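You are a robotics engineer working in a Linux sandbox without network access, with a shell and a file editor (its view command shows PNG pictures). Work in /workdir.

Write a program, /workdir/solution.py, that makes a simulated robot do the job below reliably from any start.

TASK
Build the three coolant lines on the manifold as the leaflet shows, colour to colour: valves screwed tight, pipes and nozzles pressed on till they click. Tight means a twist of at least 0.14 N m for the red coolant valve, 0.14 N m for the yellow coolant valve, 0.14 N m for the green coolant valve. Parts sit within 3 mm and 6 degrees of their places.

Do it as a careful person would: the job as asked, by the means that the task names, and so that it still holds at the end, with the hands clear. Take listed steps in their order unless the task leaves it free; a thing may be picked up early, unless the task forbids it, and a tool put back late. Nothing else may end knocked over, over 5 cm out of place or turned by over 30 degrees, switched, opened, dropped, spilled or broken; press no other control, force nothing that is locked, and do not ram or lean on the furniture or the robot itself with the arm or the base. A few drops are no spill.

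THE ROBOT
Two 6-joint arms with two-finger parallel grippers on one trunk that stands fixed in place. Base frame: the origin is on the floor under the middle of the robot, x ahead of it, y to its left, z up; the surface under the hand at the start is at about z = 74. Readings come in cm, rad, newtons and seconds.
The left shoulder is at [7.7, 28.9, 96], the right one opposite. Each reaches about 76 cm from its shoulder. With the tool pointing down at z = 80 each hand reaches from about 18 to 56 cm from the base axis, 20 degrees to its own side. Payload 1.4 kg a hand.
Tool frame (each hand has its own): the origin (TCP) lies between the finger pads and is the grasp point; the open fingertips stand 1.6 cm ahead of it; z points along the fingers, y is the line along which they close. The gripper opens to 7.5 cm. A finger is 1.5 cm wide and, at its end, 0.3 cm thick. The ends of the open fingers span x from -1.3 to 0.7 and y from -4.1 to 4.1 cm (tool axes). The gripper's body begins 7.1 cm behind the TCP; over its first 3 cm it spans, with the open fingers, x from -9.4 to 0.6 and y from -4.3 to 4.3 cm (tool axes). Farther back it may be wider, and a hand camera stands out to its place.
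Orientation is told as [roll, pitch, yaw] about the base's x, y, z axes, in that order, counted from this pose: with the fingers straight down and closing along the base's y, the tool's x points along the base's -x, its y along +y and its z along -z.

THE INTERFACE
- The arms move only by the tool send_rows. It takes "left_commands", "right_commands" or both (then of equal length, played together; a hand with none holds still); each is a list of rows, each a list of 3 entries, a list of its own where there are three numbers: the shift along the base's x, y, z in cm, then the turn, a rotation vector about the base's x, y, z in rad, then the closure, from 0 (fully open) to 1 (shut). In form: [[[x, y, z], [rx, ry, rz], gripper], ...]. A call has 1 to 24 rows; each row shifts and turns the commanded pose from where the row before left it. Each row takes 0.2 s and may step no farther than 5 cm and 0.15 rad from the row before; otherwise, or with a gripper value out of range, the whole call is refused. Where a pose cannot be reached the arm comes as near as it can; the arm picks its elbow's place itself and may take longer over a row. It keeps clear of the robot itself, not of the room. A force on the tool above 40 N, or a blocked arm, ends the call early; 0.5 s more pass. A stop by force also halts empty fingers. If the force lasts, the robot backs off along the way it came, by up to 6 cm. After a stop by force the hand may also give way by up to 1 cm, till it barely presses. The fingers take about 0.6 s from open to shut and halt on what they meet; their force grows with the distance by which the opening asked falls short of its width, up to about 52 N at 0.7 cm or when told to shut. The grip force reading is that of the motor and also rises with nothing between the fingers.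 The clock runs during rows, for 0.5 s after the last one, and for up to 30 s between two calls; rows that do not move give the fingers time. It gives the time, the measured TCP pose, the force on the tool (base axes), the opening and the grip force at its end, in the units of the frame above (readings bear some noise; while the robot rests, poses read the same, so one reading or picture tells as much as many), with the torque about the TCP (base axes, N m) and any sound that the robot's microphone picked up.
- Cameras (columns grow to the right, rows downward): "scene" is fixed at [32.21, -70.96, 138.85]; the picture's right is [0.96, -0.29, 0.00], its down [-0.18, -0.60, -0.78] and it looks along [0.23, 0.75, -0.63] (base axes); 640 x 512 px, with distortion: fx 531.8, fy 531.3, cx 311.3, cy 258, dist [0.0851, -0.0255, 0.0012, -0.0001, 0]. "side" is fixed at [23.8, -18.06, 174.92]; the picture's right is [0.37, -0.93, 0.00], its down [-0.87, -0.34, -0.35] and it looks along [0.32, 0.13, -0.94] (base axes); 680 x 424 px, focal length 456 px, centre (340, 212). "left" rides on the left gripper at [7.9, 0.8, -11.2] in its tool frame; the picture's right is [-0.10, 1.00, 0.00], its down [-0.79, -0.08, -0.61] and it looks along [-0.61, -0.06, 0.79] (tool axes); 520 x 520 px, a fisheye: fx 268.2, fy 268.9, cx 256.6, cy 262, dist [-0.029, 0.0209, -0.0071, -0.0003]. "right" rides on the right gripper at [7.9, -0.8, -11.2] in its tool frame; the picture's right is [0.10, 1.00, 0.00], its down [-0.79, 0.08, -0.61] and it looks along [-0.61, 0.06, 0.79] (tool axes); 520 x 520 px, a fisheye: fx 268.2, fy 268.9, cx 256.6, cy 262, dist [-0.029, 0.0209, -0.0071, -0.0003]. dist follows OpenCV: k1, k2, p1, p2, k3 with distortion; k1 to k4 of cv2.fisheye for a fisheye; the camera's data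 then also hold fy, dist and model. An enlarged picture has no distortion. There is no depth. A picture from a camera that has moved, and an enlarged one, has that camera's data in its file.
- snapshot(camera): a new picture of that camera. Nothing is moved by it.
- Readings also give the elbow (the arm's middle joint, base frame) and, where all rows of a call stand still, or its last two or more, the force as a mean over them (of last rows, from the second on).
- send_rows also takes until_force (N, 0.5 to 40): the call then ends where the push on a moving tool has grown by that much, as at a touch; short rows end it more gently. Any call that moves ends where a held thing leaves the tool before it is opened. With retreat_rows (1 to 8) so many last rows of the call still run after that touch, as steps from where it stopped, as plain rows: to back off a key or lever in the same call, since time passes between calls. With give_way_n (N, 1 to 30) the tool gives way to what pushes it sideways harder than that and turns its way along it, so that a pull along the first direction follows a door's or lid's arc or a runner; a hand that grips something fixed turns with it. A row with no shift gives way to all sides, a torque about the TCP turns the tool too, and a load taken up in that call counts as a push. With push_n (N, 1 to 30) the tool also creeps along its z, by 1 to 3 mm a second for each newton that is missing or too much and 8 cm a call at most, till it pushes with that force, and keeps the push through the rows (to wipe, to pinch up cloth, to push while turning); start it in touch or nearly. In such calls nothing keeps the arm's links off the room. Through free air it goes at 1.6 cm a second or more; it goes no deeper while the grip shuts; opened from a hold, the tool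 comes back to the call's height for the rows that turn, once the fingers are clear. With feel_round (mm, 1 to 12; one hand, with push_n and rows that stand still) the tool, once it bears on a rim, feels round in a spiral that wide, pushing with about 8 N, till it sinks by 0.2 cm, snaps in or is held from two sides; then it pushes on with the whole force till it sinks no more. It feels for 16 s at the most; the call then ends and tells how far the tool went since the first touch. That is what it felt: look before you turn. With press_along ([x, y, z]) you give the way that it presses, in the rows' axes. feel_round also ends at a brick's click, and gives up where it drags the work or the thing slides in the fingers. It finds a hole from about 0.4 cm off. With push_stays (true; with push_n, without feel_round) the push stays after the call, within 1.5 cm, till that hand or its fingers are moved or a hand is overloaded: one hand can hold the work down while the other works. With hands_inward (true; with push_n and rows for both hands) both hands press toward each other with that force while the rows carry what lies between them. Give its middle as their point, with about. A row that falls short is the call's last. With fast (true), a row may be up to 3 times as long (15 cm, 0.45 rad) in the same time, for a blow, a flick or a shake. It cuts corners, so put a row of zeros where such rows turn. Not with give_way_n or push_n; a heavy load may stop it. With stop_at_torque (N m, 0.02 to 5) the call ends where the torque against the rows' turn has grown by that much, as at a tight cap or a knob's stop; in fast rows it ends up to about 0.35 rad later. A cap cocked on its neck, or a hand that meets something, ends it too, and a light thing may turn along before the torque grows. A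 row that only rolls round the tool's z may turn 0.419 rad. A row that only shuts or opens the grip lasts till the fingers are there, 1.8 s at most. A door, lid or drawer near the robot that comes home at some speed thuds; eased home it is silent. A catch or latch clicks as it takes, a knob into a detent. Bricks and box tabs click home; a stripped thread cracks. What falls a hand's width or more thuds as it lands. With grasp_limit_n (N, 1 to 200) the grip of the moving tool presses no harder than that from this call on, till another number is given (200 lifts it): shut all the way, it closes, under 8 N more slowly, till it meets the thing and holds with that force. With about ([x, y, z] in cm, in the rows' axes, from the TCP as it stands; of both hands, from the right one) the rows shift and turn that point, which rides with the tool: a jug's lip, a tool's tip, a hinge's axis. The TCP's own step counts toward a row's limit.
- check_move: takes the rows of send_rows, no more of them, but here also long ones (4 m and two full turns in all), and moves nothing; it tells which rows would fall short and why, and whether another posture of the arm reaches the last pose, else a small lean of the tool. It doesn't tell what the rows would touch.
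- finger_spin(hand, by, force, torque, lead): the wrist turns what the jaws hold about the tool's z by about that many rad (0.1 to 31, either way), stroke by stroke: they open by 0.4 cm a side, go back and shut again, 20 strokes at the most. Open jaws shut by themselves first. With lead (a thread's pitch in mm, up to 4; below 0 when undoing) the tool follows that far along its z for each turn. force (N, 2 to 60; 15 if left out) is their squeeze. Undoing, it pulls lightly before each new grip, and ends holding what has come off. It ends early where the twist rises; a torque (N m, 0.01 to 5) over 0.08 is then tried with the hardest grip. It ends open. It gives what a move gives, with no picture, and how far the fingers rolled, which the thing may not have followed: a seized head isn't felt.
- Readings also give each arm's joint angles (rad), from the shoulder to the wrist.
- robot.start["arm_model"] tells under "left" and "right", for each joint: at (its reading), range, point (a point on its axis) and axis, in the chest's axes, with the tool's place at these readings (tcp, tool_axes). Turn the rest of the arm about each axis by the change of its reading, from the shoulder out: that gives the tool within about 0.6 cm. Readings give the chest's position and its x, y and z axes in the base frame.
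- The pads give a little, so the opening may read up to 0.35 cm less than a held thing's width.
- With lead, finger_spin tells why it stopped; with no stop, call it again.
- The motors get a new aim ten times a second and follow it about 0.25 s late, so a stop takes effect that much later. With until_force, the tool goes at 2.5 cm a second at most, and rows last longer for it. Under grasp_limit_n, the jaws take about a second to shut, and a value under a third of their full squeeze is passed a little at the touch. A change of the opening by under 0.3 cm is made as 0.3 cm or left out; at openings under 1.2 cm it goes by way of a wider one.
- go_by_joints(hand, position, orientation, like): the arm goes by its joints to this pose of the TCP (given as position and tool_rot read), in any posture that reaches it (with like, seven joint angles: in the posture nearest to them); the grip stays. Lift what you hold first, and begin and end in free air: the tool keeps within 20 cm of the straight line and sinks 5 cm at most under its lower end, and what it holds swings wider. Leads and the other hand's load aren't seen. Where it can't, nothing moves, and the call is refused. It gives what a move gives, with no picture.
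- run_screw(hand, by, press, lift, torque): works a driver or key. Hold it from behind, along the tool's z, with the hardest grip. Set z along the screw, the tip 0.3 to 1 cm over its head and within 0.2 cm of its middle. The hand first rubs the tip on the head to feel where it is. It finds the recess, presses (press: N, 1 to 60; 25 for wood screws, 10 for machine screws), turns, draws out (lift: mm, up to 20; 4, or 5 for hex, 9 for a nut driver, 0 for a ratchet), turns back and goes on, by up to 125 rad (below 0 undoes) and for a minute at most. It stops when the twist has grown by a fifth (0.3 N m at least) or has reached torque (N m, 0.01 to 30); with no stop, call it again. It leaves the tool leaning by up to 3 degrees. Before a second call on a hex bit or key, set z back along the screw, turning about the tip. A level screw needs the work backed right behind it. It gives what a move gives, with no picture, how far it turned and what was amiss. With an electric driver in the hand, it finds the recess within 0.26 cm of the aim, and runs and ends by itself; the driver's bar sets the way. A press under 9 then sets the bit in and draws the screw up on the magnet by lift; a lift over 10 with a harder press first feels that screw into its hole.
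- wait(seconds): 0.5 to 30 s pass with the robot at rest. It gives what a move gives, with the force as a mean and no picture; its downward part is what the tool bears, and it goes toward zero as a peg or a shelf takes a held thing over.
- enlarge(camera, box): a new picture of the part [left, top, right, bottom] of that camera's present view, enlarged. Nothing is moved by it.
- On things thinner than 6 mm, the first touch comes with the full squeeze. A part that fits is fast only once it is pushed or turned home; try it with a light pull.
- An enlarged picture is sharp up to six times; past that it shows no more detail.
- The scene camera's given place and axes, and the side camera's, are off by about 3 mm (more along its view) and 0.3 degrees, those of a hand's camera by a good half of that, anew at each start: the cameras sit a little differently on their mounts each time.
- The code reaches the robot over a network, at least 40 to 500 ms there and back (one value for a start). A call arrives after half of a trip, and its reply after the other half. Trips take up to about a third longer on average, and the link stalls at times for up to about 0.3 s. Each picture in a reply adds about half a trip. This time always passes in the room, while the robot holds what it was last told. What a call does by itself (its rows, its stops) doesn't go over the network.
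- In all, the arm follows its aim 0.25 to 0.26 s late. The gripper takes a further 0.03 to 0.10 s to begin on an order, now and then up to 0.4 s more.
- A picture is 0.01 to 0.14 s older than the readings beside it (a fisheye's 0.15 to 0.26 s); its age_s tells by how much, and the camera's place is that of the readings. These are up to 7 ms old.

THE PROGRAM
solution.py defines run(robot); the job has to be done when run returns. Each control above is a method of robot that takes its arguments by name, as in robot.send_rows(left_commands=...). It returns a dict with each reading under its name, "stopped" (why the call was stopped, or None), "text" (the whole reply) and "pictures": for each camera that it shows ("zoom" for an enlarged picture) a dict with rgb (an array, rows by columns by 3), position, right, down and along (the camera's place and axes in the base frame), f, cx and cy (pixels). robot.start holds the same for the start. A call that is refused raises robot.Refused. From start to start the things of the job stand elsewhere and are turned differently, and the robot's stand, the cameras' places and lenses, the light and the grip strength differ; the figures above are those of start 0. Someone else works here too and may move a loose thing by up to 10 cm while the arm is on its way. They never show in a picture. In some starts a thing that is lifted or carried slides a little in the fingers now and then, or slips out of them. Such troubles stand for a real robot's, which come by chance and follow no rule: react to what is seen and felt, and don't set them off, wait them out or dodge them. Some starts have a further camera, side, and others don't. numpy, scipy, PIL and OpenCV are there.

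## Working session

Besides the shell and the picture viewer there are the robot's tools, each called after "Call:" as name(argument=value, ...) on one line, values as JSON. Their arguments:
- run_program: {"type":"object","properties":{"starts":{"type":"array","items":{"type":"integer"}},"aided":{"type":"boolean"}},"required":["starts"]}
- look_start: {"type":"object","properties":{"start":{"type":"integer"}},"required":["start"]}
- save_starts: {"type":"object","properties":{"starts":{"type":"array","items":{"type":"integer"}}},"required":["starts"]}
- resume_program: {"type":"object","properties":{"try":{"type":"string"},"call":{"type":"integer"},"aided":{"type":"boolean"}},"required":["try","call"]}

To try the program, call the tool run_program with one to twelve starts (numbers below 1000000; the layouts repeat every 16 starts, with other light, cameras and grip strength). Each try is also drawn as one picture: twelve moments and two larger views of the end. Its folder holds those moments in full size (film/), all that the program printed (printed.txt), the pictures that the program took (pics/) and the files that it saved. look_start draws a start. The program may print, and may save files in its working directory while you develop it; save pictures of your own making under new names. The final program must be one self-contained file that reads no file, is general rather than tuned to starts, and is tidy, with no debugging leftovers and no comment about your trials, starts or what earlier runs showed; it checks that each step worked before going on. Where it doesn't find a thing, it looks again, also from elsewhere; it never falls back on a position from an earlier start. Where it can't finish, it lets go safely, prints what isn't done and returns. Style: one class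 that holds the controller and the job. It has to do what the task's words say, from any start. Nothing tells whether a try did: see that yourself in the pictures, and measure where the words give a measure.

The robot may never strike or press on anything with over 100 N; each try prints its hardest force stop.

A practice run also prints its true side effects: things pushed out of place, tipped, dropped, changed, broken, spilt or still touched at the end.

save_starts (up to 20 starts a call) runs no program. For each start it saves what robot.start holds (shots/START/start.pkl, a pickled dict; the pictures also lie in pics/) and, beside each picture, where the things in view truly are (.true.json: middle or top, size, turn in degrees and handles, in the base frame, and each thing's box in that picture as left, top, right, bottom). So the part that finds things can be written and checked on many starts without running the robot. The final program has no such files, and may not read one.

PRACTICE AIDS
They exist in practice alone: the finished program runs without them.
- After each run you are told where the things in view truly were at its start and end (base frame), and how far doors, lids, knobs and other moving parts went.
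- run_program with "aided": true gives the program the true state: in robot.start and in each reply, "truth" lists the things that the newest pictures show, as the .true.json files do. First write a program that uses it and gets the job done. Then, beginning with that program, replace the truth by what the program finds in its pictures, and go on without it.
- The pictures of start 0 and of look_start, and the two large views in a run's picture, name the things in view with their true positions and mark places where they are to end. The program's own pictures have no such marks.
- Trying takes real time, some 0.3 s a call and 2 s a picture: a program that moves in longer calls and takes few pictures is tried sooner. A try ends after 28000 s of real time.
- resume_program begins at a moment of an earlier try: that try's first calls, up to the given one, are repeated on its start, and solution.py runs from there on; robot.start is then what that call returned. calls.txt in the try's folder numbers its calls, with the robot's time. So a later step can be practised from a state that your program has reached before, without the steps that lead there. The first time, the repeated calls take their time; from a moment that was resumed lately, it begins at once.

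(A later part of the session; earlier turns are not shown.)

```bash
cd /workdir; cat dev/src/d_arm.py dev/src/e_grips.py
```

```text
# ---------------------------------------------------------------- the arms
# Joint angles are counted alike for both arms: azimuth, shoulder, elbow, wrist pitch, wrist yaw
# and roll. With no roll, the hand's camera is on the side that faces the shoulder.

LINKS = (2.0, 26.4, 25.26, 7.4)
STRAIGHT_ELBOW = 0.24
TOOL = np.array([4.4, 0, 16.64])
LOWEST = np.array([-2.5, -1.53, 0.42, -1.53, -1.45, -2.05])
HIGHEST = np.array([2.5, 2.05, 3.05, 1.53, 1.45, 2.05])
DEAD_BAND = np.array([0.26, 0.9, 0.55, 0.52, 0.48, 0.4]) * DEG
STIFFNESS = np.array([80, 80, 80, 10, 10, 10]) * 100.0
ROW_GRAIN = np.repeat([0.01, 0.01 * DEG], 3)
PLAY = np.array([0.16, 0.05, 0.05, 0.06, 0.1, 0.08]) * DEG
FULL_OPENING = 7.5
ROBOT_BOXES = [((-40, -43, 0), (17, 43, 90)), ((-40, -14, 0), (12, 14, 160))]
LOCAL_ERROR = spread_of(0.06, 0.15 * DEG)


def chain(root, joints):
    """Points on the six joints' axes, those axes, and the tool's pose."""
    azimuth, shoulder, elbow, pitch, yaw, roll = np.moveaxis(joints, -1, 0)
    base = root[:3, :3] @ spin(Z, azimuth)
    upper, fore, wrist = (base @ spin(Y, angle) for angle in (
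        shoulder, shoulder + elbow - STRAIGHT_ELBOW, shoulder + elbow + pitch))
    tool = wrist @ spin(X, yaw) @ spin(Z, roll)
    ways = np.stack([base[..., 0], base[..., 0], upper[..., 2], fore[..., 2], wrist[..., 2], wrist[..., 2]], -2)
    points = root[:3, 3] + np.cumsum(ways * np.r_[0, LINKS, 0][:, None], -2)
    axes = np.stack([base[..., 2], base[..., 1], base[..., 1], base[..., 1], wrist[..., 0], tool[..., 2]], -2)
    return Record(points=points, axes=axes, tool=pose(tool, points[..., 5, :] + tool @ TOOL))


def solve_joints(root, tool):
    """The joint angles for a pose. Beyond reach, the elbow's angle runs on past straight."""
    local = inverse(root) @ tool
    wrist = carry(local, -TOOL)
    azimuth = np.arctan2(wrist[..., 1], wrist[..., 0])
    rest = spin(Z, -azimuth) @ local[..., :3, :3]
    pitch = wrapped(np.arctan2(rest[..., 0, 2], rest[..., 2, 2]) - 2.4) + 2.4
    out = length(wrist[..., :2]) - LINKS[0] - LINKS[3] * np.sin(pitch)
    up = wrist[..., 2] - LINKS[3] * np.cos(pitch)
    cosine = (out ** 2 + up ** 2 - LINKS[1] ** 2 - LINKS[2] ** 2) / (2 * LINKS[1] * LINKS[2])
    bend = np.arccos(np.clip(cosine, -1, 1)) - np.maximum(cosine - 1, 0)
    shoulder = np.arctan2(out, up) - np.arctan2(LINKS[2] * np.sin(bend), LINKS[1] + LINKS[2] * np.cos(bend))
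    elbow = bend + STRAIGHT_ELBOW
    return np.stack([azimuth, shoulder, elbow, pitch - shoulder - elbow, -np.arcsin(np.clip(rest[..., 1, 2], -1, 1)),
                     np.arctan2(rest[..., 1, 0], rest[..., 1, 1])], -1)


def leeway(joints):
    """How far the joints are from their nearest limit; below zero they are beyond it."""
    return np.minimum(joints - LOWEST, HIGHEST - joints).min(-1)


def jacobian(links):
    shifts = np.cross(links.axes, links.tool[..., None, :3, 3] - links.points)
    return np.swapaxes(np.concatenate([shifts, links.axes], -1), -1, -2)


def lead_for(links, force, point):
    """How far the soft joints' commands have to be ahead of them to exert this force at the point."""
    return np.sum(np.cross(point[..., None, :] - links.points, force) * links.axes, -1) / STIFFNESS


def error_modes(links):
    """The twists of the hand from each cause of error, at its usual size: offsets of the joints,
    their sag under the hand's weight, and misplaced mounts at the base and at the tool."""
    joints, rotation = jacobian(links), links.tool[..., :3, :3]
    weight = carry(links.tool, [-4.4, 0, -12])[..., None, :] - links.points
    load = np.sum(np.cross(weight, -Z) * links.axes, -1)[..., None, :] / 30
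    lever = np.swapaxes(np.cross(np.eye(3), links.tool[..., None, :3, 3] - links.points[..., :1, :]), -1, -2)
    none, same = np.zeros_like(rotation), np.zeros_like(rotation) + np.eye(3)
    base = np.block([[0.5 * same, 0.4 * DEG * lever], [none, 0.4 * DEG * same]])
    tool = np.block([[0.2 * rotation, none], [none, 0.3 * DEG * rotation]])
    sag = (joints * load)[..., 1:5] * np.array([0.7, 0.7, 2.5, 2.5]) * DEG
    return np.concatenate([joints * np.array([0.7, 1, 1, 2, 2, 2]) * DEG, sag, base, tool], -1)


def nearness(joints, others):
    return np.exp(-np.sum((joints[..., None, :] - others) ** 2, -1) / 0.4)


def new_errors():
    return Record(joints=np.zeros((0, 6)), modes=np.zeros((0, 22)), twists=np.zeros(0), noises=[],
                  inverse=np.zeros((0, 0)), weights=np.zeros(0))


def learn_error(errors, joints, links, twist, noise):
    """Adds a sighting to the Gaussian process that tells how the hand lies off its readings."""
    errors.joints, errors.modes = np.vstack([errors.joints, joints]), np.vstack([errors.modes, error_modes(links)])
    errors.twists, errors.noises = np.r_[errors.twists, twist], errors.noises + [noise]
    local = np.kron(nearness(errors.joints, errors.joints), LOCAL_ERROR)
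    errors.inverse = np.linalg.inv(errors.modes @ errors.modes.T + local + block_diag(*errors.noises))
    errors.weights = errors.inverse @ errors.twists


def hand_error(errors, joints, links):
    return (error_modes(links) @ (errors.modes.T @ errors.weights)
            + nearness(joints, errors.joints) @ errors.weights.reshape(-1, 6) @ LOCAL_ERROR)


def hand_spread(errors, joints, links):
    modes = error_modes(links)
    shared = modes @ errors.modes.T + np.kron(nearness(joints, errors.joints), LOCAL_ERROR)
    return modes @ modes.T + LOCAL_ERROR - shared @ errors.inverse @ shared.T


def hand_at(arm, joints):
    """Where the hand truly is at these joint angles."""
    links = chain(arm.root, joints)
    return moved(links.tool, hand_error(arm.errors, joints, links))


def joints_for(arm, hand):
    """The joint angles that truly bring the hand to this pose."""
    joints = solve_joints(arm.root, hand)
    for _ in range(3):
        joints = solve_joints(arm.root, moved(hand, -hand_error(arm.errors, joints, chain(arm.root, joints))))
    return joints


def finger_balls():
    """Balls (x, y, z, radius) that fill the finger on the tool's +y side when it is shut."""
    balls = []
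    for z in (1.45, 1.0, 0.5, 0, -0.7, -1.5, -2.4, -3.4, -4.4, -5.4, -6.3):
        radius = np.interp(z, (-6.2, -1.5, 1.45), (1.15, 0.45, 0.15))
        back = np.interp(z, (-6, -5.3, -4, -2, 0, 1.6), (-9.4, -8, -5.2, -3.2, -1.3, -0.2))
        count = 1 + int(np.ceil((0.7 - back - 2 * radius) / max(0.6, 1.8 * radius)))
        balls += [(x, radius, z, radius) for x in np.linspace(back + radius, 0.7 - radius, count)]
    return np.array(balls)


FINGER = finger_balls()
PALM = np.array([(x, y, -8.3, 1.5) for x in (-8.2, -5.7, -3.1, -0.6) for y in (-3.2, -1.1, 1.1, 3.2)]
                + [(-4.4, 0, z, 3.5) for z in (-11.5, -14, -16.6, -19)]
                + [(x, 0, -12.5, 1.1) for x in (0, 1.7, 3.4, 5.1, 6.8)]
                + [(8.7, y, -12.2, 2.1) for y in (-0.6, 0.6)])
PALM_FACE = np.array(list(product(np.linspace(-9.4, 0.7, 5), np.linspace(-4.5, 4.5, 9), (-6.9, -9, -12))))
HAND_HULL = np.array([(-1, 0, -2, 5), (-4.4, 0, -8, 7), (-4.4, 0, -15, 5), (6, 0, -12.3, 5)])


def hand_balls(opening):
    finger = FINGER + np.multiply.outer(opening, [0, 0.5, 0, 0])[..., None, :]
    return np.concatenate([finger, finger * [1, -1, 1, 1], np.broadcast_to(PALM, finger.shape[:-2] + PALM.shape)], -2)


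def part_balls(part):
    balls = np.c_[np.outer(part.shape.heights, Z), part.shape.radii]
    lever = [(0, 1.7, z, 0.35) for z in (2.3, 3.0, 3.7)]
    return np.vstack([balls, lever]) if part.kind == 'valve' else balls


def carry_balls(frame, balls):
    points = carry(frame, balls[..., :3])
    return np.concatenate([points, np.broadcast_to(balls[..., 3:], points.shape[:-1] + (1,))], -1)


def part_balls_at(part):
    return carry_balls(part.frame, part_balls(part))


def link_balls(links):
    shoulder, elbow, wrist, swivel = (links.points[..., i, None, :] for i in (1, 2, 3, 4))
    points = np.concatenate([shoulder + (elbow - shoulder) * np.linspace(0.4, 1, 4)[:, None],
                             elbow + (wrist - elbow) * np.linspace(0.2, 1, 5)[:, None],
                             swivel - links.axes[..., 4, None, :] * np.array([[2], [5]])], -2)
    radii = np.r_[[4.5] * 3, 5.5, [4.5] * 4, 5, 4.2, 4.2]
    return np.concatenate([points, np.broadcast_to(radii[:, None], points.shape[:-1] + (1,))], -1)


def part_distance(part, points):
    local = carry(inverse(part.frame), points)
    cells = np.stack([length(local[..., :2]), local[..., 2] + 4], -1) / MAP_STEP
    distance = sample(part.shape.map, cells)
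    if part.kind == 'valve':
        distance = np.minimum(distance, box_distance(local, *LEVER))
        distance = np.minimum(distance, np.maximum(length(local[..., :2]) - 1.36, np.abs(local[..., 2] - 1.45) - 0.35))
    return distance


def leaflet_distance(frame, points):
    x, y, z = np.moveaxis(carry(inverse(frame), points), -1, 0)
    face = unit(LEAFLET[3] - LEAFLET[0])
    return np.max([z * face[0] - x * face[2], np.abs(y) - LEAFLET[1, 1], z - LEAFLET[2, 2],
                   x - LEAFLET_DEPTH], axis=0) - 0.5


def gap_to(balls, distance, low, high):
    """For each set of balls, its least gap to a thing that lies within the box, up to 3 cm."""
    near = np.ones(balls.shape[:-1], bool)
    for axis in range(3):
        near &= np.abs(balls[..., axis] - (low[axis] + high[axis]) / 2) < balls[..., 3] + 3 + (high[axis] - low[axis]) / 2
    gaps = np.full(near.shape, 3.0)
    if near.any():
        gaps[near] = np.minimum(distance(balls[near][:, :3]) - balls[near][:, 3], 3)
    return gaps.min(-1)


def gap_to_part(balls, part):
    ends = carry(part.frame, [Z * 0, Z * part.shape.length])
    return gap_to(balls, partial(part_distance, part), ends.min(0) - 1.5, ends.max(0) + 1.5)


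def gap_to_box(balls, low, high):
    return gap_to(balls, partial(box_distance, low=low, high=high), low, high)


def hidden_by(balls, eye, points):
    """Whether the balls lie in the way from the eye to each point."""
    ways, centres = unit(points - eye), balls[:, :3] - eye
    return (length(centres) ** 2 - (ways @ centres.T) ** 2 < balls[:, 3] ** 2).any(1)


def mask_balls(view, balls):
    """Marks as hidden what lies behind the balls."""
    ways = balls[:, :3] - view.frame[:3, 3]
    across = unit(np.cross(ways, view.frame[:3, 1]))
    rims = np.stack([across, np.cross(unit(ways), across), unit(ways)], 1)
    ahead = (unit(ways) @ view.frame[:3, 2] > 0.4) & (length(ways) > 1.5 * balls[:, 3])
    for ball, rim in zip(balls[ahead], rims[ahead]):
        fill(view.hidden, project(view, ball[:3] + circle(ball[3] + 0.25, 0, 12) @ rim))


# ---------------------------------------------------------------- grips
# A grip is the tool's pose in the part's frame. Across the part it has a station (the height on
# the part), a slant (from the foot's direction to the fingers') and a depth (of the part's axis
# ahead of the TCP).

MOUNTING_GRIPS = {
    'valve': ((3.1, 3.5), (60, 52, 68, 75, 45)),
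    'pipe': ((4.85, 2.85, 6.85), (70, 62, 78, 55, 86)),
    'nozzle': ((0.8,), (80, 72, 88, 64, 96)),
}


def grip_across(station, slant, depth, roll):
    rotation = spin(Z, roll) @ spin(Y, np.pi - slant)
    return pose(rotation, np.multiply.outer(station, Z) - rotation[..., 2] * np.asarray(depth)[..., None])


def rolls_for(part, tilts):
    """Directions round the part to come from, with a cost: from above if it lies, any if it stands."""
    down = -part.frame[2, :3]
    if abs(down[2]) > 0.8:
        rolls = np.arange(0, 360, 15) * DEG
        costs = np.zeros(len(rolls))
    else:
        tilts = np.array(tilts) * DEG
        rolls, costs = np.arctan2(down[1], down[0]) + tilts, 3 * np.abs(tilts)
    if part.kind == 'valve':
        costs = costs + 3 * np.minimum(np.abs(np.sin(rolls)), 0.2 + 0.5 * np.abs(np.cos(rolls)))
    return list(zip(rolls, costs))


def width_in(part, grips):
    """The part's reach to either side of the jaws' middle, where the fingers pass it."""
    balls = carry_balls(inverse(grips), part_balls(part))
    x, y, z, radius = np.moveaxis(balls, -1, 0)
    passed = (x < 0.75 + 0.5 * radius) & (x > np.minimum(z, 1.6) * 0.9 - 1.5 - 0.5 * radius) & (z < 1.6 + 0.5 * radius)
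    return np.max((y + radius) * passed, -1), np.max((radius - y) * passed, -1)


def grips_from(part, choices):
    """Grips for rows of (station, slant, depth, roll, cost), each centred on the part's width."""
    station, slant, depth, roll, costs = np.transpose(choices)
    grips = grip_across(station, slant, depth, roll)
    ahead, behind = width_in(part, grips)
    grips = shifted(grips, grips[:, :3, 1] * (ahead - behind)[:, None] / 2)
    return Record(poses=grips, widths=ahead + behind, costs=costs)


def mounting_grips(part, mount_costs):
    """Grips that the part can be mounted with, given the cost of that by station and slant."""
    return grips_from(part, [(station, slant * DEG, depth, roll, cost + extra + 0.8 * depth)
                             for (station, slant), cost in mount_costs.items()
                             for roll, extra in rolls_for(part, (0, -12, 12, -24, 24))
                             for depth in (0.2, 0.45, 0.7, 0.95)])


def moving_grips(part):
    """Any grips that the part can be moved with: across it or, if it is short, end to end."""
    top, half = part.shape.length, part.shape.length / 2
    stations = {'valve': (0.55, 1.5, 3.0, 3.6, top - 0.65), 'nozzle': (0.4, 0.8, half + 0.5, top - 0.5),
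                'pipe': (0.7, 2.85, 4.85, top - 1.85, top - 0.65)}[part.kind]
    grips = grips_from(part, [(station, slant * DEG, depth, roll, extra + depth + abs(slant - 90) / 60
                               + 0.2 * abs(station - half))
                              for station in stations for slant in range(30, 151, 10) for depth in (0.3, 0.7, 1.05)
                              for roll, extra in rolls_for(part, (0, -12, 12, -24, 24, -36, 36))])
    both = [grips, Record(**{**vars(grips), 'poses': grips.poses @ pose(spin(Z, np.pi))})]
    if top < 6:
        rotations = np.array([spin(Z, roll) @ spin(Y, np.pi / 2) @ spin(Z, side * np.pi / 2)
                              for roll, _ in rolls_for(part, range(-60, 61, 10)) for side in (-1, 1)])
        both += [Record(poses=pose(rotations, half * Z - depth * rotations[..., 2]),
                        widths=np.full(len(rotations), top), costs=np.full(len(rotations), 2.5 + depth))
                 for depth in (0.3, 0.7, 1.05)]
    return Record(**{key: np.concatenate([vars(each)[key] for each in both]) for key in vars(grips)})
```

```bash
cd /workdir; cat dev/src/f_job.py
```

```text
# ---------------------------------------------------------------- the job

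class CoolantLines:
    """Finds the things, steers both arms and builds the three lines."""

    def __init__(self, robot):
        self.robot = robot
        self.random = np.random.default_rng(1)
        self.bench = np.eye(4)
        self.leaflet = None
        self.lenses = {name: make_view(picture, given_pose(picture), name)
                       for name, picture in robot.start['pictures'].items()}
        self.parts = [Record(colour=colour, kind=kind, shape=shape, frame=None, score=0, holder=None, mounted=False,
                             screwing=None, moves=0)
                      for (colour, kind), shape in SHAPES.items()]
        self.arms = {name: self.new_arm(name) for name in ('right', 'left')}
        self.fixed_cameras = [name for name in ('side', 'scene') if name in self.lenses]
        self.read(robot.start)

    def new_arm(self, name):
        start = self.robot.start
        base = pose(place=np.array(start['arm_model'][name]['point'][0]) * [1, 1, 0] + start['chest position'] * Z)
        tool = self.tool_reading(start, name)
        return Record(name=name, base=base, root=base, command=tool, closure=0.0, held=None,
                      errors=new_errors(), mount=inverse(tool) @ self.lenses[name].frame, rest=None)

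    # ------------------------------------------------------------ readings and moves

    @staticmethod
    def tool_reading(reply, name):
        rotation = Rotation.from_euler('xyz', reply[name + '_tool_rot']).as_matrix() @ np.diag([-1, 1, -1])
        return pose(rotation, reply[name + '_position'])

    def read(self, reply):
        for name, arm in self.arms.items():
            arm.aim, arm.motors = solve_joints(arm.base, np.array([arm.command, self.tool_reading(reply, name)]))
            arm.joints = arm.motors - PLAY * np.clip((arm.aim - arm.motors) / DEAD_BAND, -1, 1)
            arm.hand = hand_at(arm, arm.joints)
            arm.opening = reply[name + '_grip_width']
            force = reply.get(name + '_mean force', reply[name + '_contact_force'])
            arm.load = (np.array([force, reply[name + '_ft_torque']]) @ self.bench[:3, :3]).ravel()
            if arm.held:
                arm.held.frame = arm.hand @ arm.grip
        return reply

    def send(self, arm, aims, **options):
        """Commands the arm through these joint angles, one row each. Gives the last reply."""
        for first in range(0, len(aims), 24):
            command, rows = arm.command, []
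            for tool in chain(arm.base, np.array(aims[first:first + 24])).tool:
                step = np.round(twist_between(command, tool) / ROW_GRAIN) * ROW_GRAIN
                command = moved(command, step)
                rows.append([step[:3].tolist(), step[3:].tolist(), arm.closure])
            reply = self.robot.send_rows(**{arm.name + '_commands': rows}, **options)
            arm.command = self.tool_reading(reply, arm.name) if reply['stopped'] else command
            self.read(reply)
            if arm.held and arm.opening < 0.3:
                arm.held.frame = arm.held.holder = arm.held = None
                ensure(False, 'it slipped out of the fingers')
            if reply['stopped']:
                break
        return reply

    @staticmethod
    def rows_through(arm, waypoints, pace=1.0):
        """Joint angles from the present aim through the waypoints, in steps that a row may take."""
        aims, last = [], arm.aim
        for waypoint in waypoints:
            tools = chain(arm.base, np.linspace(last, waypoint, 41)).tool
            shifts = length(np.diff(tools[:, :3, 3], axis=0))
            turns = length(np.diff(tools[:, :3, :3], axis=0).reshape(-1, 9)) / np.sqrt(2)
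            run = np.r_[0, np.cumsum(np.maximum(shifts / 4.5, turns / 0.135) + 1e-6)]
            shares = np.interp(np.linspace(0, run[-1], 1 + int(np.ceil(run[-1] / pace))), run, np.linspace(0, 1, 41))
            aims += list(last + np.outer(shares[1:], waypoint - last))
            last = waypoint
        return np.array(aims)

    def travel(self, arm, goal):
        """Takes the arm round the things to these joint angles. Tells whether it got there."""
        for _ in range(2):
            route = self.route(arm, goal)
            if route is None:
                return False
            if not self.send(arm, self.rows_through(arm, route))['stopped']:
                return True
        return False

    def follow(self, arm, hands, force=np.zeros(3), **options):
        """Leads the hand through these poses, each joint's command being ahead by its friction."""
        path = np.vstack([arm.joints, joints_for(arm, np.array(hands))])
        lead, aims = arm.aim - arm.joints, []
        for k in range(1, len(path)):
            way = path[min(k + 2, len(path) - 1)] - path[k - 1]
            turning = (np.abs(way) > 0.05 * DEG) & (way * lead < 0.5 * DEAD_BAND * np.abs(way))
            lead = np.where(turning, np.sign(way) * (0.85 * DEAD_BAND + PLAY), lead)
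            aims.append(np.clip(path[k] + lead, LOWEST - [0, 0, 0.1, 0, 0, 0], HIGHEST))
        links = chain(arm.root, path[1:])
        return self.send(arm, self.rows_through(arm, aims + lead_for(links, force, links.tool[:, :3, 3])), **options)

    def glide(self, arm, goal, step=1.5, **options):
        """Moves the hand straight to this pose, by this many cm a row."""
        twist = twist_between(arm.hand, goal)
        count = int(np.ceil(max(length(twist[:3]), 12 * length(twist[3:]), 1e-3) / step))
        return self.follow(arm, moved(arm.hand, np.outer(np.arange(1, count + 1) / count, twist)), **options)

    def settle(self, arm, goal, tolerance=0.08):
        """Brings the hand to this pose through free air. Tells whether it is there."""
        for _ in range(5):
            self.glide(arm, goal)
            miss = twist_between(arm.hand, goal)
            if length(miss[:3]) < tolerance and length(miss[3:]) < 0.1 * tolerance:
                break
        return length(miss[:3]) < 3 * tolerance

    def set_jaws(self, arm, opening, **options):
        arm.closure = float(np.clip(1 - opening / FULL_OPENING, 0, 1))
        return self.send(arm, np.array([arm.aim]), **options)

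    # ------------------------------------------------------------ free room

    def known_parts(self, *skipped):
        return [part for part in self.parts if part.frame is not None and not among(part, skipped)]

    @staticmethod
    def arm_balls(arm, joints, opening=None, hands=None):
        hands = hand_at(arm, joints) if hands is None else hands
        balls = [link_balls(chain(arm.root, joints)),
                 carry_balls(hands, hand_balls(arm.opening if opening is None else opening))]
        return np.concatenate(balls, -2)

    def room(self, arm, balls, *skipped, floor=True):
        """For each set of balls, the gap to the nearest thing, up to 3 cm."""
        gaps = [np.min(balls[..., 2] - balls[..., 3], -1) + 0.3] * floor + [gap_to_box(balls, *box) for box in FIXTURES]
        gaps += [gap_to_part(balls, part) for part in self.known_parts(arm.held, *skipped)]
        if self.leaflet is not None:
            box = carry(self.leaflet, corners(LEAFLET[0], [LEAFLET_DEPTH, *LEAFLET[2, 1:]]))
            gaps.append(gap_to(balls, partial(leaflet_distance, self.leaflet), box.min(0), box.max(0)))
        outer = carry_balls(self.bench, balls[..., 4 * floor:, :])
        gaps += [gap_to_box(outer, *box) for box in ROBOT_BOXES]
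        for other in self.arms.values():
            if other is not arm:
                hull = np.vstack([link_balls(chain(other.root, other.joints)), carry_balls(other.hand, HAND_HULL)])
                gaps.append(gap_to(balls, lambda points: np.min(cdist(points, hull[:, :3]) - hull[:, 3], 1),
                                   hull[:, :3].min(0) - 7, hull[:, :3].max(0) + 7))
        return np.min(gaps, axis=0)

    def arm_room(self, arm, joints):
        """The gap round the arm and what it holds at each of these joint angles."""
        hands = hand_at(arm, joints)
        balls = self.arm_balls(arm, joints, hands=hands)
        if arm.held:
            balls = np.concatenate([balls, carry_balls(hands @ arm.grip, part_balls(arm.held))], -2)
        return self.room(arm, balls)

    def route(self, arm, goal):
        """Waypoints to the goal that keep clear of everything, or None."""
        ends = np.array([arm.joints, goal])
        hands, tight = hand_at(arm, ends), self.arm_room(arm, ends) - 0.25
        inward = unit((arm.root[:3, 3] - hands[:, :3, 3]) * [1, 1, 0])
        options = [ends[[0, 0, 1, 1]]]
        for spread in np.linspace(0.1, 1, 150):
            shifts = self.random.uniform(0, 25 * spread, (2, 2))
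            via = solve_joints(arm.root, shifted(hands, shifts[:, :1] * Z + shifts[:, 1:] * inward))
            via = np.clip(via + self.random.normal(0, 0.25 * spread ** 2, (2, 6)), LOWEST + 0.1, HIGHEST - 0.1)
            options.append(np.vstack([ends[0], via, ends[1]]))
        options.sort(key=lambda points: length(np.diff(points, axis=0) * [3, 3, 2, 1, 1, 0.5]).sum())
        for points in options:
            path = np.vstack([np.linspace(a, b, 2 + int(length((b - a) * [20, 20, 15, 8, 8, 5])))
                              for a, b in zip(points, points[1:])])
            places = chain(arm.root, path).tool[:, :3, 3]
            needed = np.min(tight + 0.2 * length(places[:, None] - places[[0, -1]]), 1)
            if (self.arm_room(arm, path) >= np.minimum(needed, 2.0)).all():
                return [b for a, b in zip(points, points[1:]) if np.abs(b - a).max() > 1e-6] or [goal]
        return None

    # ------------------------------------------------------------ looking

    def lens(self, camera):
        """The camera's lens at its present pose."""
        lens = self.lenses[camera]
        if camera in self.arms:
            lens.frame = self.arms[camera].hand @ self.arms[camera].mount
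        return lens

    def picture(self, camera, point=None, radius=7.0):
        """A new view, enlarged round the point if one is given; None if that is out of sight."""
        lens = self.lens(camera)
        if point is None:
            picture = self.robot.snapshot(camera=camera)['pictures'][camera]
        else:
            centre, size = project(lens, point), np.array(lens.hidden.shape[::-1])
            if not in_sight(lens, centre):
                return None
            half = np.clip(radius * pixels_per_cm(lens, point), size.min() / 12, size.min() / 3) * size / size.min()
            centre = np.clip(centre, half, size - half)
            box = np.rint(np.r_[centre - half, centre + half]).astype(int).tolist()
            picture = self.robot.enlarge(camera=camera, box=box)['pictures']['zoom']
        view = make_view(picture, lens.frame, camera)
        self.mask_arms(view)
        return view

    def mask_arms(self, view):
        for arm in self.arms.values():
            balls = self.arm_balls(arm, arm.joints, hands=arm.hand)
            if view.camera == arm.name:
                balls = balls[-len(hand_balls(0)):-len(PALM)]
                fill_ahead(view, view.hidden, carry(arm.hand, PALM_FACE))
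            mask_balls(view, balls)

    def printed_areas(self, view):
        """Where the view shows the parts' colours on other things: rings, labels, barb and leaflet."""
        layer = np.zeros_like(view.hidden)
        patches = [corners(*BARB)]
        for colour, port in PORTS.items():
            patches += [port + circle(1.85), corners((-2, port[1] - 1.5, 2.6), (-2, port[1] + 1.5, 3.75))]
        if self.leaflet is not None:
            face = [np.linspace(a + 0.05 * (b - a), b, 12) for a, b in zip(np.linspace(*LEAFLET[:2], 12),
                                                                           np.linspace(*LEAFLET[:1:-1], 12))]
            patches.append(carry(self.leaflet, np.vstack(face)))
        for points in patches:
            fill_ahead(view, layer, points)
        return grown(layer, 1)

    def measure(self, arm, views, bodies=(), freedoms=(), reach=0.5):
        """Fits the fixtures and these parts to the views and learns from it where the hand is."""
        links, pivot = chain(arm.root, arm.joints), arm.hand[:3, 3]
        spread = hand_spread(arm.errors, arm.joints, links) * 2 + spread_of(0.06, 0.15 * DEG)
        hand, own = Record(frame=arm.hand), [view for view in views if view.camera == arm.name]
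        whole = freedom([hand] + own + [arm.held] * bool(arm.held), spread, pivot)
        doubt = np.sqrt(np.trace(spread[3:, 3:]))
        if doubt > 1.2 * DEG:
            twist = np.r_[0, 0, 0, rough_turn(own[0], self.known_parts(), min(3 * doubt, 0.16))]
            for thing in whole.things:
                thing.frame = moved(thing.frame, twist, own[0].frame[:3, 3])
            reach = 1.0
        slack = [freedom([view], spread_of(0.07, 0.04 * DEG), view.frame[:3, 3])
                 for view in views if view.camera != arm.name]
        adjust(views, [FIXED, *bodies], [whole, *freedoms, *slack], self.known_parts(), reach)
        sure = FIXED.found > 40 and FIXED.share > 0.4
        if sure:
            information = np.linalg.inv(whole.left) - np.linalg.inv(spread)
            noise = np.linalg.inv(information + np.linalg.inv(spread_of(10, 1)))
            seen = noise @ np.linalg.solve(whole.left, twist_between(arm.hand, hand.frame))
            learn_error(arm.errors, arm.joints, links, twist_between(links.tool, arm.hand) + seen,
                        noise + spread_of(0.03, 0.05 * DEG))
        if arm.held:
            arm.grip = inverse(hand.frame) @ arm.held.frame
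        arm.hand = hand_at(arm, arm.joints)
        if arm.held:
            arm.held.frame = arm.hand @ arm.grip
        return sure, hand.frame

    def find_bench(self):
        """Finds the manifold and fits the fixed cameras to it. Tells whether it was found."""
        views = [self.picture(camera) for camera in self.fixed_cameras]
        score, bench = max((find_ports(view, (45, 0), 55, TABLE_HEIGHT + PORT_HEIGHT, np.arange(-80, 81, 2) * DEG)
                            for view in views), key=lambda result: result[0])
        if score < 0.1:
            return False
        self.bench = bench
        for arm in self.arms.values():
            arm.root = inverse(bench) @ arm.base
            arm.hand = hand_at(arm, arm.joints)
        for view in views:
            view.frame = self.lenses[view.camera].frame = inverse(bench) @ view.frame
        return True

    def fit_fixed_cameras(self):
        """Fits the fixed cameras, and the arms' bases along with them, to the fixtures."""
        views = [self.picture(camera) for camera in self.fixed_cameras]
        robot = Record(frame=inverse(self.bench))
        for reach in (1.5, 0.3):
            freedoms = [freedom([robot] + views, spread_of([1, 1, 0.05], [1e-4, 1e-4, 2 * DEG]), np.zeros(3))]
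            freedoms += [freedom([view for view in views if view.camera == camera], spread_of(0.4, 0.35 * DEG),
                                 self.lenses[camera].frame[:3, 3]) for camera in self.fixed_cameras]
            adjust(views, [FIXED], freedoms, [], reach)
            for view in views:
                self.lenses[view.camera].frame = view.frame
            if reach > 1:
                views += self.close_views(self.fixed_cameras, 2 * Z, 14)
        self.bench = inverse(robot.frame)
        for arm in self.arms.values():
            arm.root = robot.frame @ arm.base
            arm.hand = hand_at(arm, arm.joints)
        self.leaflet = find_leaflet(views[:len(self.fixed_cameras)])[1]

    def park(self, arm):
        """Takes the arm to where it hides least of the table and is out of the other's way."""
        if arm.rest is None:
            outward = np.sign(arm.base[1, 3]) * np.arange(-30, 111, 10) * DEG
            choices = np.array([[azimuth, 0.05, 1.75, 1.25, 0, 0] for azimuth in outward])
            balls = self.arm_balls(arm, choices)
            table = np.array(list(product(range(-24, 22, 4), range(-44, 45, 4), [1])))
            costs = 3 * np.abs(outward) + 2 * np.maximum(45 - length(hand_at(arm, choices)[:, :2, 3]), 0)
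            for camera in self.fixed_cameras:
                costs += [hidden_by(each, self.lenses[camera].frame[:3, 3], table).sum() for each in balls]
            arm.rest = choices[np.argmin(costs + 1000 * (self.room(arm, balls) < 2))]
        return np.abs(arm.joints - arm.rest).max() < 0.1 or self.travel(arm, arm.rest)

    def take_turn(self, arm):
        """Gets the other arm out of this one's way."""
        for other in self.arms.values():
            if other is not arm:
                self.park(other)

    def look_from(self, arm, point, distance=28.0, novelty=0.0):
        """Takes the hand's camera to a steep view of the point; with novelty, to a posture unlike
        those that it has been seen in. Tells whether it got there."""
        bearing = np.arctan2(*carry(inverse(arm.root), point)[1::-1])
        joints = self.random.uniform([bearing - 0.6, -0.3, 0.7, -0.6, -0.7, -1.6],
                                     [bearing + 0.6, 1.3, 2.3, 1.4, 0.7, 1.6], (6000, 6))
        hands = chain(arm.root, joints).tool
        eyes = hands @ arm.mount
        ways = point - eyes[:, :3, 3]
        costs = (4 * angle_between(ways, eyes[:, :3, 2] - 0.15 * eyes[:, :3, 1]) + 2 * angle_between(ways, -Z)
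                 + np.abs(length(ways) - distance) / 8 + 0.3 * length(joints - arm.joints)
                 + 9 * (hands[:, 2, 3] < 12))
        if novelty and len(arm.errors.joints):
            costs -= novelty * np.min(length((joints[:, None] - arm.errors.joints) * [2, 2, 2, 1.5, 1.5, 0.7]), 1)
        best = joints[np.argsort(costs)[:60]]
        return any(self.travel(arm, goal) for goal in best[self.arm_room(arm, best) > 2.5][:3])

    def calibrate(self, arm):
        """Looks at the manifold from several postures to learn where the hand truly is."""
        self.take_turn(arm)
        for _ in range(8):
            if len(arm.errors.joints) >= 3:
                return True
            if self.look_from(arm, self.random.uniform(-4, 4) * Y, 28, 1.5):
                self.measure(arm, [self.picture(arm.name)])
        return False

    def weigh_for(self, view, colour, others, border=0.1):
        """Weighs the view for this colour, leaving out prints and what the other parts account for."""
        unknown = self.printed_areas(view)
        for part in others:
            if part.colour == colour or part.frame[2, 2] > 0.8:
                unknown |= silhouette(view, part, border)
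        weigh(view, colour, unknown)

    def recognise(self, views, colour, point):
        """Names and places the loose parts of this colour that the views show near the point."""
        loose = [part for part in self.parts if part.colour == colour and not part.mounted and not part.holder
                 and (part.frame is None or length(middle(part) - point) < 7)]
        others, trials, tried = self.known_parts(*loose), [], []
        while loose:
            for view in views:
                self.weigh_for(view, colour, others)
            for view in views:
                for pixel in stains(view, 0.5):
                    spot = at_height(view, pixel, 1.5)
                    if length(spot - point) < 6 and all(seen is not view or length(spot - other) > 0.3 for seen, other in tried):
                        tried.append((view, spot))
                        trials += [(part, fitted(views, part, frame, others))
                                   for part in loose for frame in likely_poses(view, part, pixel)]
            for part, peg in product(loose, RACK_PEGS):
                if part.kind == 'pipe' and length((peg - point)[:2]) < 6:
                    trials.append((part, fitted(views, part, pose(place=peg), others)))
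                    trials[-1][1].score += 0.1
            part, best = max(trials, key=lambda trial: trial[1].score, default=(None, None))
            if not trials or best.score < 0.55:
                break
            part.frame, part.score = best.frame, best.score
            others, loose = others + [best], [other for other in loose if other is not part]
            trials = [trial for trial in trials
                      if trial[0] is not part and gap_to_part(part_balls_at(trial[1]), best) > -0.5]

    def close_views(self, cameras, point, radius):
        return list(filter(None, [self.picture(camera, point, radius) for camera in cameras]))

    def search(self, camera):
        """Enlarges each patch of colour in the camera's view that no known part accounts for."""
        view = self.picture(camera)
        if camera in self.arms:
            self.measure(self.arms[camera], [view])
        cameras = [camera] + [other for other in self.fixed_cameras if other != camera]
        if any(part.frame is None and part.kind == 'pipe' for part in self.parts):
            self.search_pegs(cameras)
        for colour in PORTS:
            visited = []
            while len(visited) < 6 and any(part.colour == colour and part.frame is None for part in self.parts):
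                self.weigh_for(view, colour, self.known_parts(), 0.5)
                points = [at_height(view, pixel, 1.5) for pixel in stains(view, 0.4)]
                points = [point for point in points if all(length(point - other) > 3 for other in visited)]
                if not points:
                    break
                visited.append(points[0])
                self.recognise(self.close_views(cameras, points[0], 10), colour, points[0])

    def search_pegs(self, cameras):
        """Places the pipes that stand on their rack."""
        views = self.close_views(cameras, RACK_PEGS[1] + 5 * Z, 13)
        for least in (0.7, 0.5) if views else ():
            for part in self.parts:
                if part.kind == 'pipe' and part.frame is None:
                    others = self.known_parts()
                    for view in views:
                        self.weigh_for(view, part.colour, others)
                    best = max((fitted(views, part, pose(place=peg), others) for peg in RACK_PEGS),
                               key=lambda trial: trial.score)
                    if best.score > least and all(length((best.frame - other.frame)[:2, 3]) > 2 for other in others):
                        part.frame, part.score = best.frame, best.score

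    def survey(self, wanted):
        """Seeks the parts whose places are unknown, by the fixed cameras and then by the hands',
        till the wanted ones are found. Tells whether they are."""
        for arm in self.arms.values():
            self.park(arm)
        for camera in self.fixed_cameras:
            self.search(camera)
        for x, y in ((6, 12), (6, -12), (8, 34), (8, -34), (-16, 22), (-16, -22), (-12, 45), (-12, -45), (-18, 0)):
            if all(part.frame is not None for part in wanted):
                return True
            point = np.array([x, y, 0.0])
            arm = min(self.arms.values(), key=lambda arm: length(arm.root[:3, 3] - point))
            self.take_turn(arm)
            if self.look_from(arm, point, 34):
                self.search(arm.name)
        return all(part.frame is not None for part in wanted)

    def prepare(self):
        if not self.find_bench():
            return False
        for arm in self.arms.values():
            self.park(arm)
        self.fit_fixed_cameras()
        for camera in self.fixed_cameras:
            self.search(camera)
        return all(self.calibrate(arm) for arm in self.arms.values())
```

```bash
cd /workdir; cat dev/src/g_job.py
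```

```text
    # ------------------------------------------------------------ planning

    def part(self, colour, kind):
        return next(part for part in self.parts if (part.colour, part.kind) == (colour, kind))

    def support(self, part):
        """The part that this one is pressed on; None for a valve."""
        return self.part(part.colour, KINDS[KINDS.index(part.kind) - 1]) if part.kind != 'valve' else None

    def seat(self, part):
        """Where the part's foot belongs."""
        below = self.support(part)
        if below is None:
            return PORTS[part.colour] - THREAD_LENGTH * Z
        if not below.mounted:
            return self.seat(below) + (below.shape.length - SOCKET_DEPTH) * Z
        return carry(below.frame, (below.shape.length - SOCKET_DEPTH) * Z)

    def posture_costs(self, arm, hands, openings, *skipped):
        """For each pose of the hand, a cost that grows as joints near their limits or the arm nears
        things; infinite where it can't be."""
        costs = np.full(len(hands), np.inf)
        near = leeway(solve_joints(arm.root, hands)) > -0.15
        if near.any():
            joints = joints_for(arm, hands[near])
            free = leeway(joints)
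            balls = self.arm_balls(arm, joints, np.broadcast_to(openings, len(hands))[near], hands[near])
            gaps = self.room(arm, balls, *skipped)
            costs[near] = np.where((free > 0.03) & (gaps > 0.15),
                                   5 * np.maximum(0.3 - free, 0) + 6 * np.maximum(0.55 - gaps, 0)
                                   + 0.5 * np.maximum(1.2 - gaps, 0), np.inf)
        return costs

    def mounting_poses(self, arm, part, grip, width):
        """The part's seated poses, turned clockwise all round, and their costs with this grip."""
        seats = pose(spin(Z, np.arange(0, -360, -10) * DEG), self.seat(part))
        hands = seats @ grip
        costs = np.maximum(self.posture_costs(arm, hands, width + 1.5, part),
                           self.posture_costs(arm, shifted(hands, 3.5 * Z), width + 1.5, part))
        return seats, costs + 0.8 * np.abs(solve_joints(arm.root, hands)[:, 5])

    def mounting_costs(self, arm, part):
        """The stations and slants of the grips that the arm can mount the part with, and their costs."""
        stations, slants = MOUNTING_GRIPS[part.kind]
        costs = {(station, slant): 0.25 * (i + j) + self.mounting_poses(
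            arm, part, grip_across(station, slant * DEG, 0.5, 0.0), 2.6)[1].min()
                 for i, station in enumerate(stations) for j, slant in enumerate(slants)}
        return {key: cost for key, cost in costs.items() if cost < np.inf}

    def plan_pick(self, arm, part, grips, near=None):
        """The best way for the arm to take the part with one of these grips, if there is any; given
        a pose of the hand, grips near it are preferred."""
        hands, plans = part.frame @ grips.poses, []
        ways = -hands[:, :3, 2] if part.frame[2, 2] > 0.8 else np.tile(Z, (len(hands), 1))
        detours = 0 if near is None else length((hands - near).reshape(-1, 16) * np.tile([1, 1, 1, 0.2], 4))
        for spare, extra in ((1.8, 0), (0.9, 0.8)):
            openings = np.minimum(grips.widths + spare, FULL_OPENING)
            costs = grips.costs + extra + detours + self.posture_costs(arm, hands, openings)
            plans += [Record(arm=arm, hand=hands[i], way=ways[i], opening=openings[i], width=grips.widths[i],
                             cost=costs[i]) for i in np.argsort(costs)[:40] if costs[i] < np.inf]
        for plan in sorted(plans, key=lambda plan: plan.cost):
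            approach = shifted(plan.hand, np.outer((1, 2, 3.5, 5.5), plan.way))
            if (self.posture_costs(arm, approach, plan.opening).max() < np.inf
                    and self.posture_costs(arm, plan.hand[None], plan.width, part)[0] < np.inf):
                return plan
        return None

    def best_pick(self, part, grips_for, arms=None):
        """The best plan of any arm. It keeps the function that gives the arm's grips of the part."""
        plans = [self.plan_pick(arm, part, grips_for(arm)) for arm in arms or self.arms.values()]
        plan = min(filter(None, plans), key=lambda plan: plan.cost, default=None)
        if plan:
            plan.grips_for = grips_for
        return plan

    def plan_mounting_pick(self, part):
        costs = {name: self.mounting_costs(arm, part) for name, arm in self.arms.items()}
        arms = [arm for name, arm in self.arms.items() if costs[name]]
        ensure(arms, 'no arm gets at its place')
        return self.best_pick(part, lambda arm: mounting_grips(part, costs[arm.name]), arms)

    def plan_moving_pick(self, part):
        return self.best_pick(part, lambda arm: moving_grips(part))

    def free_places(self, arm, part):
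        """Poses in which the part could lie on free table, and what each costs the arm that takes
        it from there to mount it."""
        radius = max(3.5, part.shape.length / 2)
        spots = np.array(list(product(range(-30, 19, 3), range(-45, 46, 3), [radius])))
        spots = spots[np.abs(length(spots[:, :2] - arm.root[:2, 3]) - 40) < 12]
        gaps = self.room(arm, np.c_[spots, spots[:, 2]][:, None], floor=False)
        spots, gaps = spots[gaps > 1.2], gaps[gaps > 1.2]
        headings = lying(part, np.arange(0, 360, 15) * DEG)
        places = centred(part, headings, spots[:, None] * [1, 1, 0] + part.shape.height * Z).reshape(-1, 4, 4)
        costs = np.full(len(places), 12.0)
        for other in self.arms.values():
            for (station, slant), cost in self.mounting_costs(other, part).items():
                joints = solve_joints(other.root, places @ grip_across(station, slant * DEG, 0.5, 0.0))
                costs = np.minimum(costs, cost + 12 * np.maximum(0.45 - leeway(joints), 0) + 0.4 * np.abs(joints[:, 5]))
        return places, costs + np.repeat(1.5 * (3 - gaps), len(headings))

    def plan_put_down(self, arm):
        """Poses of the hand that lay the held part on the table, best first."""
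        part, grip = arm.held, inverse(arm.grip)
        places, costs = self.free_places(arm, part)
        vertices, hands, totals = np.vstack([solid for _, solid in part.shape.solids]), [], []
        for tilt in np.arange(-45, 46, 15) * DEG:
            rolled = places @ pose(spin(Z, tilt - np.arctan2(grip[1, 2], grip[0, 2])))
            lever = rolled[0, 2, 1] * (part.kind == 'valve')
            if lever > -0.45:
                hands.append(shifted(rolled, (0.1 - carry(rolled[0], vertices)[:, 2].min()) * Z) @ grip)
                totals.append(costs + abs(tilt) + 2 * abs(lever))
        hands, totals = np.concatenate(hands), np.concatenate(totals)
        totals += 12 * np.maximum(0.35 - leeway(solve_joints(arm.root, hands)), 0)
        best = np.argsort(totals)[:600]
        totals = totals[best] + np.maximum(*(self.posture_costs(arm, shifted(hands[best], rise * Z), arm.opening + 1.5)
                                             for rise in (0.25, 5)))
        return hands[best[np.argsort(totals)[:np.sum(totals < np.inf)]]]

    # ------------------------------------------------------------ picking and putting down

    def go_to(self, arm, hand):
        ensure(self.travel(arm, joints_for(arm, hand)), 'the arm found no free way')

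    def check_place(self, arm, part):
        """Finds the part anew from close by."""
        self.measure(arm, [self.picture(arm.name)])
        point, others = middle(part), self.known_parts(part)
        views = self.close_views([arm.name] + self.fixed_cameras, point, part.shape.length / 2 + 3.5)
        for view in views:
            self.weigh_for(view, part.colour, others)
        trial = fitted(views, part, part.frame, others)
        if trial.score > 0.72:
            part.frame, part.score = trial.frame, trial.score
        else:
            part.frame = None
            self.recognise(views, part.colour, point)
        ensure(part.frame is not None and length(middle(part) - point) < 3, 'it is no longer where it was seen')

    def pick(self, part, plan):
        """Takes the part and lifts it. The plan is made anew after each look. Gives the arm."""
        arm, grips_for = plan.arm, plan.grips_for
        self.take_turn(arm)
        self.set_jaws(arm, plan.opening)
        self.go_to(arm, shifted(plan.hand, 5.5 * plan.way))
        for height in (5.5, 3.0):
            self.glide(arm, shifted(plan.hand, height * plan.way))
            self.check_place(arm, part)
            plan = self.plan_pick(arm, part, grips_for(arm), plan.hand)
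            ensure(plan, 'it can not be gripped as it lies')
            twist = twist_between(arm.hand, shifted(plan.hand, height * plan.way))
            if length(twist[3:]) > 0.3 or length(twist[:3]) > 2:
                self.go_to(arm, shifted(plan.hand, 5.5 * plan.way))
        self.set_jaws(arm, plan.opening)
        self.settle(arm, shifted(plan.hand, 2.6 * plan.way), 0.15)
        for height in (0.5, 0, 0):
            self.glide(arm, shifted(plan.hand, height * plan.way), 0.7)
        self.set_jaws(arm, 0)
        if abs(arm.opening + 0.15 - plan.width) > 0.9:
            self.set_jaws(arm, plan.opening)
            self.glide(arm, shifted(arm.hand, 5.5 * plan.way))
            ensure(False, 'the fingers missed it')
        arm.held, part.holder, arm.grip = part, arm.name, inverse(plan.hand) @ part.frame
        self.glide(arm, shifted(arm.hand, 4 * Z), 1.0)
        self.measure_grip(arm, 1.0)
        return arm

    def measure_grip(self, arm, doubt, support=None):
        """Measures how the part lies in the fingers, with this much (cm) doubt."""
        part = arm.held
        point = middle(part) if part.kind != 'pipe' else carry(part.frame, 3 * Z)
        views = [self.picture(arm.name)] + self.close_views([arm.name] + self.fixed_cameras, point, 7)
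        axes = block_diag(arm.hand[:3, :3], arm.hand[:3, :3])
        spread = axes @ spread_of(doubt * np.array([0.35, 0.2, 0.35]), doubt * np.array([4, 8, 4]) * DEG) @ axes.T
        freedoms = [freedom([part], spread, arm.hand[:3, 3])]
        if support is not None:
            freedoms.append(freedom([support], spread_of(0.02, 0.3 * DEG), support.frame[:3, 3]))
        self.measure(arm, views, [part] + [support] * bool(support), freedoms, 0.3 + 0.4 * doubt)
        ensure(part.share > 0.3, 'it has shifted in the fingers')

    def let_go(self, arm, way):
        """Opens the fingers and draws the hand back this way."""
        part, arm.held, part.holder = arm.held, None, None
        self.set_jaws(arm, arm.opening + 1.6)
        self.glide(arm, shifted(arm.hand, way), 1.0)

    def put_down(self, arm):
        """Lays the held part where it can best be taken for mounting."""
        for hand in self.plan_put_down(arm)[:40:8]:
            if self.travel(arm, joints_for(arm, shifted(hand, 4 * Z))):
                for height in (0.6, 0):
                    self.glide(arm, shifted(hand, height * Z), 0.7)
                return self.let_go(arm, 5 * Z)
        ensure(False, 'no place was found to lay it')

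    # ------------------------------------------------------------ mounting

    def insert(self, arm, seat, mouth, rest):
        """Lowers the held part toward its seated pose, past the mouth (of the port or over the
        ball) at this height above it and down to where it comes to rest."""
        part, support = arm.held, self.support(arm.held)
        self.go_to(arm, shifted(seat, (mouth + 2.5) * Z) @ inverse(arm.grip))
        self.measure_grip(arm, 0.8, support)
        for _ in range(6):
            self.settle(arm, shifted(seat, (mouth + 1.0) * Z) @ inverse(arm.grip), 0.25)
            self.measure_grip(arm, 0.4, support)
            for _ in range(4):
                self.glide(arm, shifted(seat, (mouth + 0.5) * Z) @ inverse(arm.grip))
                if length((part.frame - seat)[:2, 3]) < 0.1:
                    break
            self.glide(arm, shifted(seat, rest * Z) @ inverse(arm.grip), 0.3)
            self.glide(arm, shifted(seat, (rest - 0.2) * Z) @ inverse(arm.grip), 0.3)
            if (part.frame - seat)[2, 3] < 0.5 * (mouth + rest):
                return
        ensure(False, 'it does not go into its place')

    def push(self, arm, force):
        """Pushes the held part down with this force for a moment. Gives the sounds that were heard."""
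        start = arm.aim
        ramp = self.rows_through(arm, [start + lead_for(chain(arm.root, arm.joints), -force * Z, arm.held.frame[:3, 3])])
        return self.send(arm, [*ramp, ramp[-1], ramp[-1], *ramp[-2::-1], start, start])['text']

    def press_on(self, arm):
        """Presses the held pipe or nozzle on its ball till it clicks."""
        part = arm.held
        seats, costs = self.mounting_poses(arm, part, inverse(arm.grip), arm.opening)
        ensure(costs.min() < np.inf, 'it can not be mounted with this grip')
        seat = seats[costs.argmin()]
        self.insert(arm, seat, SOCKET_DEPTH, 0.25)
        for force in (18, 23, 28):
            part.mounted = 'heard: snap' in self.push(arm, force)
            self.glide(arm, seat @ inverse(arm.grip))
            if part.mounted:
                part.frame = seat
                return self.let_go(arm, -5 * arm.hand[:3, 2])
            self.measure_grip(arm, 0.6, self.support(part))
        ensure(False, 'it did not click')

    def start_thread(self, arm):
        """Sets the held valve into its port and gives it a first turn."""
        valve = arm.held
        seats, costs = self.mounting_poses(arm, valve, inverse(arm.grip), arm.opening)
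        seats = seats[longest_run(costs < costs.min() + 1.2)]
        ensure(len(seats) > 2, 'it can not be mounted with this grip')
        self.insert(arm, seats[0], THREAD_LENGTH, THREAD_LEFT)
        self.follow(arm, shifted(seats, THREAD_LEFT * Z) @ inverse(arm.grip), force=-5 * Z)
        self.glide(arm, shifted(seats[-1], THREAD_LEFT * Z) @ inverse(arm.grip))
        valve.frame = shifted(seats[-1], THREAD_LEFT * Z)
        self.let_go(arm, 5 * Z)
        valve.screwing = arm

    def look_at_valve(self, arm, valve):
        """Measures how deep the valve is in its port and where its lever points."""
        views = self.close_views([arm.name] + self.fixed_cameras, middle(valve), 7)
        turns = np.arange(-180, 180, 8) * DEG
        frames = valve.frame @ pose(spin(Z, turns))
        scores = sum(lever_scores(view, valve, frames) for view in views) - 0.05 * turns ** 2
        valve.frame = frames[scores.argmax()]
        spread = spread_of([1e-3, 1e-3, 0.15], [1e-4, 1e-4, 5 * DEG])
        self.measure(arm, views, [valve], [freedom([valve], spread, valve.frame[:3, 3])], 0.4)

    def plan_sweep(self, arm, valve):
        """Poses of the hand round the valve's body, along the longest clockwise turn that it can make."""
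        sweeps = []
        for lean in (20, 30, 40, 50):
            hands = pose(spin(Z, np.arange(0, -360, -5) * DEG), self.seat(valve)) @ grip_across(3.6, lean * DEG, 0.3, 0.0)
            sweeps.append(hands[longest_run(self.posture_costs(arm, hands, SWEEP_OPENING, valve) < 0.8)])
        return max(sweeps, key=len)

    def tighten(self, valve):
        """Screws the valve in, stroke by stroke, till it withstands the full twist."""
        arm = valve.screwing
        self.take_turn(arm)
        sweep = self.plan_sweep(arm, valve)
        ensure(len(sweep) > 20, 'the hand has no room to turn it')
        self.set_jaws(arm, SWEEP_OPENING)
        self.go_to(arm, shifted(sweep[0], 5 * Z))
        self.look_at_valve(arm, valve)
        ensure(valve.share > 0.4, 'it does not stand in its port')
        now = 0
        for _ in range(24):
            hands = shifted(sweep, valve.frame[:3, 3] - self.seat(valve))
            first = np.argmax(np.abs(hands[:, :3, 1] @ valve.frame[:3, 1]) < np.sin(20 * DEG))
            self.follow(arm, hands[np.linspace(now, first, abs(now - first) // 2 + 2).astype(int)])
            self.glide(arm, hands[first])
            self.set_jaws(arm, 0)
            held = inverse(arm.hand) @ valve.frame
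            stopped = self.follow(arm, hands[first + 1:], stop_at_torque=TWIST)['stopped']
            turned = twist_between(valve.frame, arm.hand @ held)[3:]
            valve.frame = valve.frame @ pose(spin(Z, turned[2]))
            valve.mounted = bool(stopped) and self.withstands_twist(arm, valve)
            self.set_jaws(arm, SWEEP_OPENING)
            if valve.mounted:
                self.glide(arm, shifted(arm.hand, 5 * Z))
                self.look_at_valve(arm, valve)
                valve.mounted = valve.frame[2, 3] - self.seat(valve)[2] < 0.12
                return ensure(valve.mounted, 'it is stuck above its seat')
            now = np.argmax(hands[:, :3, 1] @ arm.hand[:3, 1])
            self.follow(arm, hands[np.linspace(now, 0, now // 2 + 2).astype(int)])
            now = 0
            self.look_at_valve(arm, valve)
        ensure(False, 'it does not get tight')

    def withstands_twist(self, arm, valve):
        """Twists the gripped valve on a little at a time. Tells whether it took the full twist."""
        start, axis, twist = arm.hand, valve.frame[:3, 3], 0
        for angle in np.arange(3, 16, 3) * DEG:
            self.follow(arm, [moved(start, np.r_[0, 0, 0, -angle * Z], axis)])
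            self.send(arm, [arm.aim] * 3)
            twist = arm.load[5] + np.cross(arm.hand[:3, 3] - axis, arm.load[:3])[2] / 100
            if twist > TWIST:
                break
        self.send(arm, [arm.motors])
        return twist > TWIST

    # ------------------------------------------------------------ the whole job

    def advance(self, part):
        """Takes the next step with this part: finds it, gets it handy, sets it in or tightens it."""
        if part.screwing:
            return self.tighten(part)
        ensure(part.frame is not None or self.survey([part]), 'it was not found')
        direct = self.plan_mounting_pick(part)
        moving = None if direct and (direct.cost < 3 or part.moves) else self.plan_moving_pick(part)
        if direct and not (moving and moving.cost + 3 < direct.cost):
            arm = self.pick(part, direct)
            return self.start_thread(arm) if part.kind == 'valve' else self.press_on(arm)
        ensure(moving, 'no hand can take it')
        self.put_down(self.pick(part, moving))
        part.moves += 1

    def recover(self):
        """Lays down what a hand still holds and takes the hands clear."""
        for arm in self.arms.values():
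            if arm.held:
                self.glide(arm, shifted(arm.hand, 3 * Z))
                self.put_down(arm)

    def build(self):
        self.prepare()
        for kind in KINDS:
            parts = sorted((part for part in self.parts if part.kind == kind),
                           key=lambda part: self.seat(part)[2] + part.shape.length)
            for part in parts * 3:
                below = self.support(part)
                for _ in range(6):
                    if part.mounted or below and not below.mounted:
                        break
                    try:
                        self.advance(part)
                    except RuntimeError as trouble:
                        print(f'The {part.colour} {part.kind}: {trouble}.')
                        self.recover()
                        break
        for arm in self.arms.values():
            self.park(arm)
        for part in self.parts:
            if not part.mounted:
                print(f'Not done: the {part.colour} {part.kind} is not mounted.')
```

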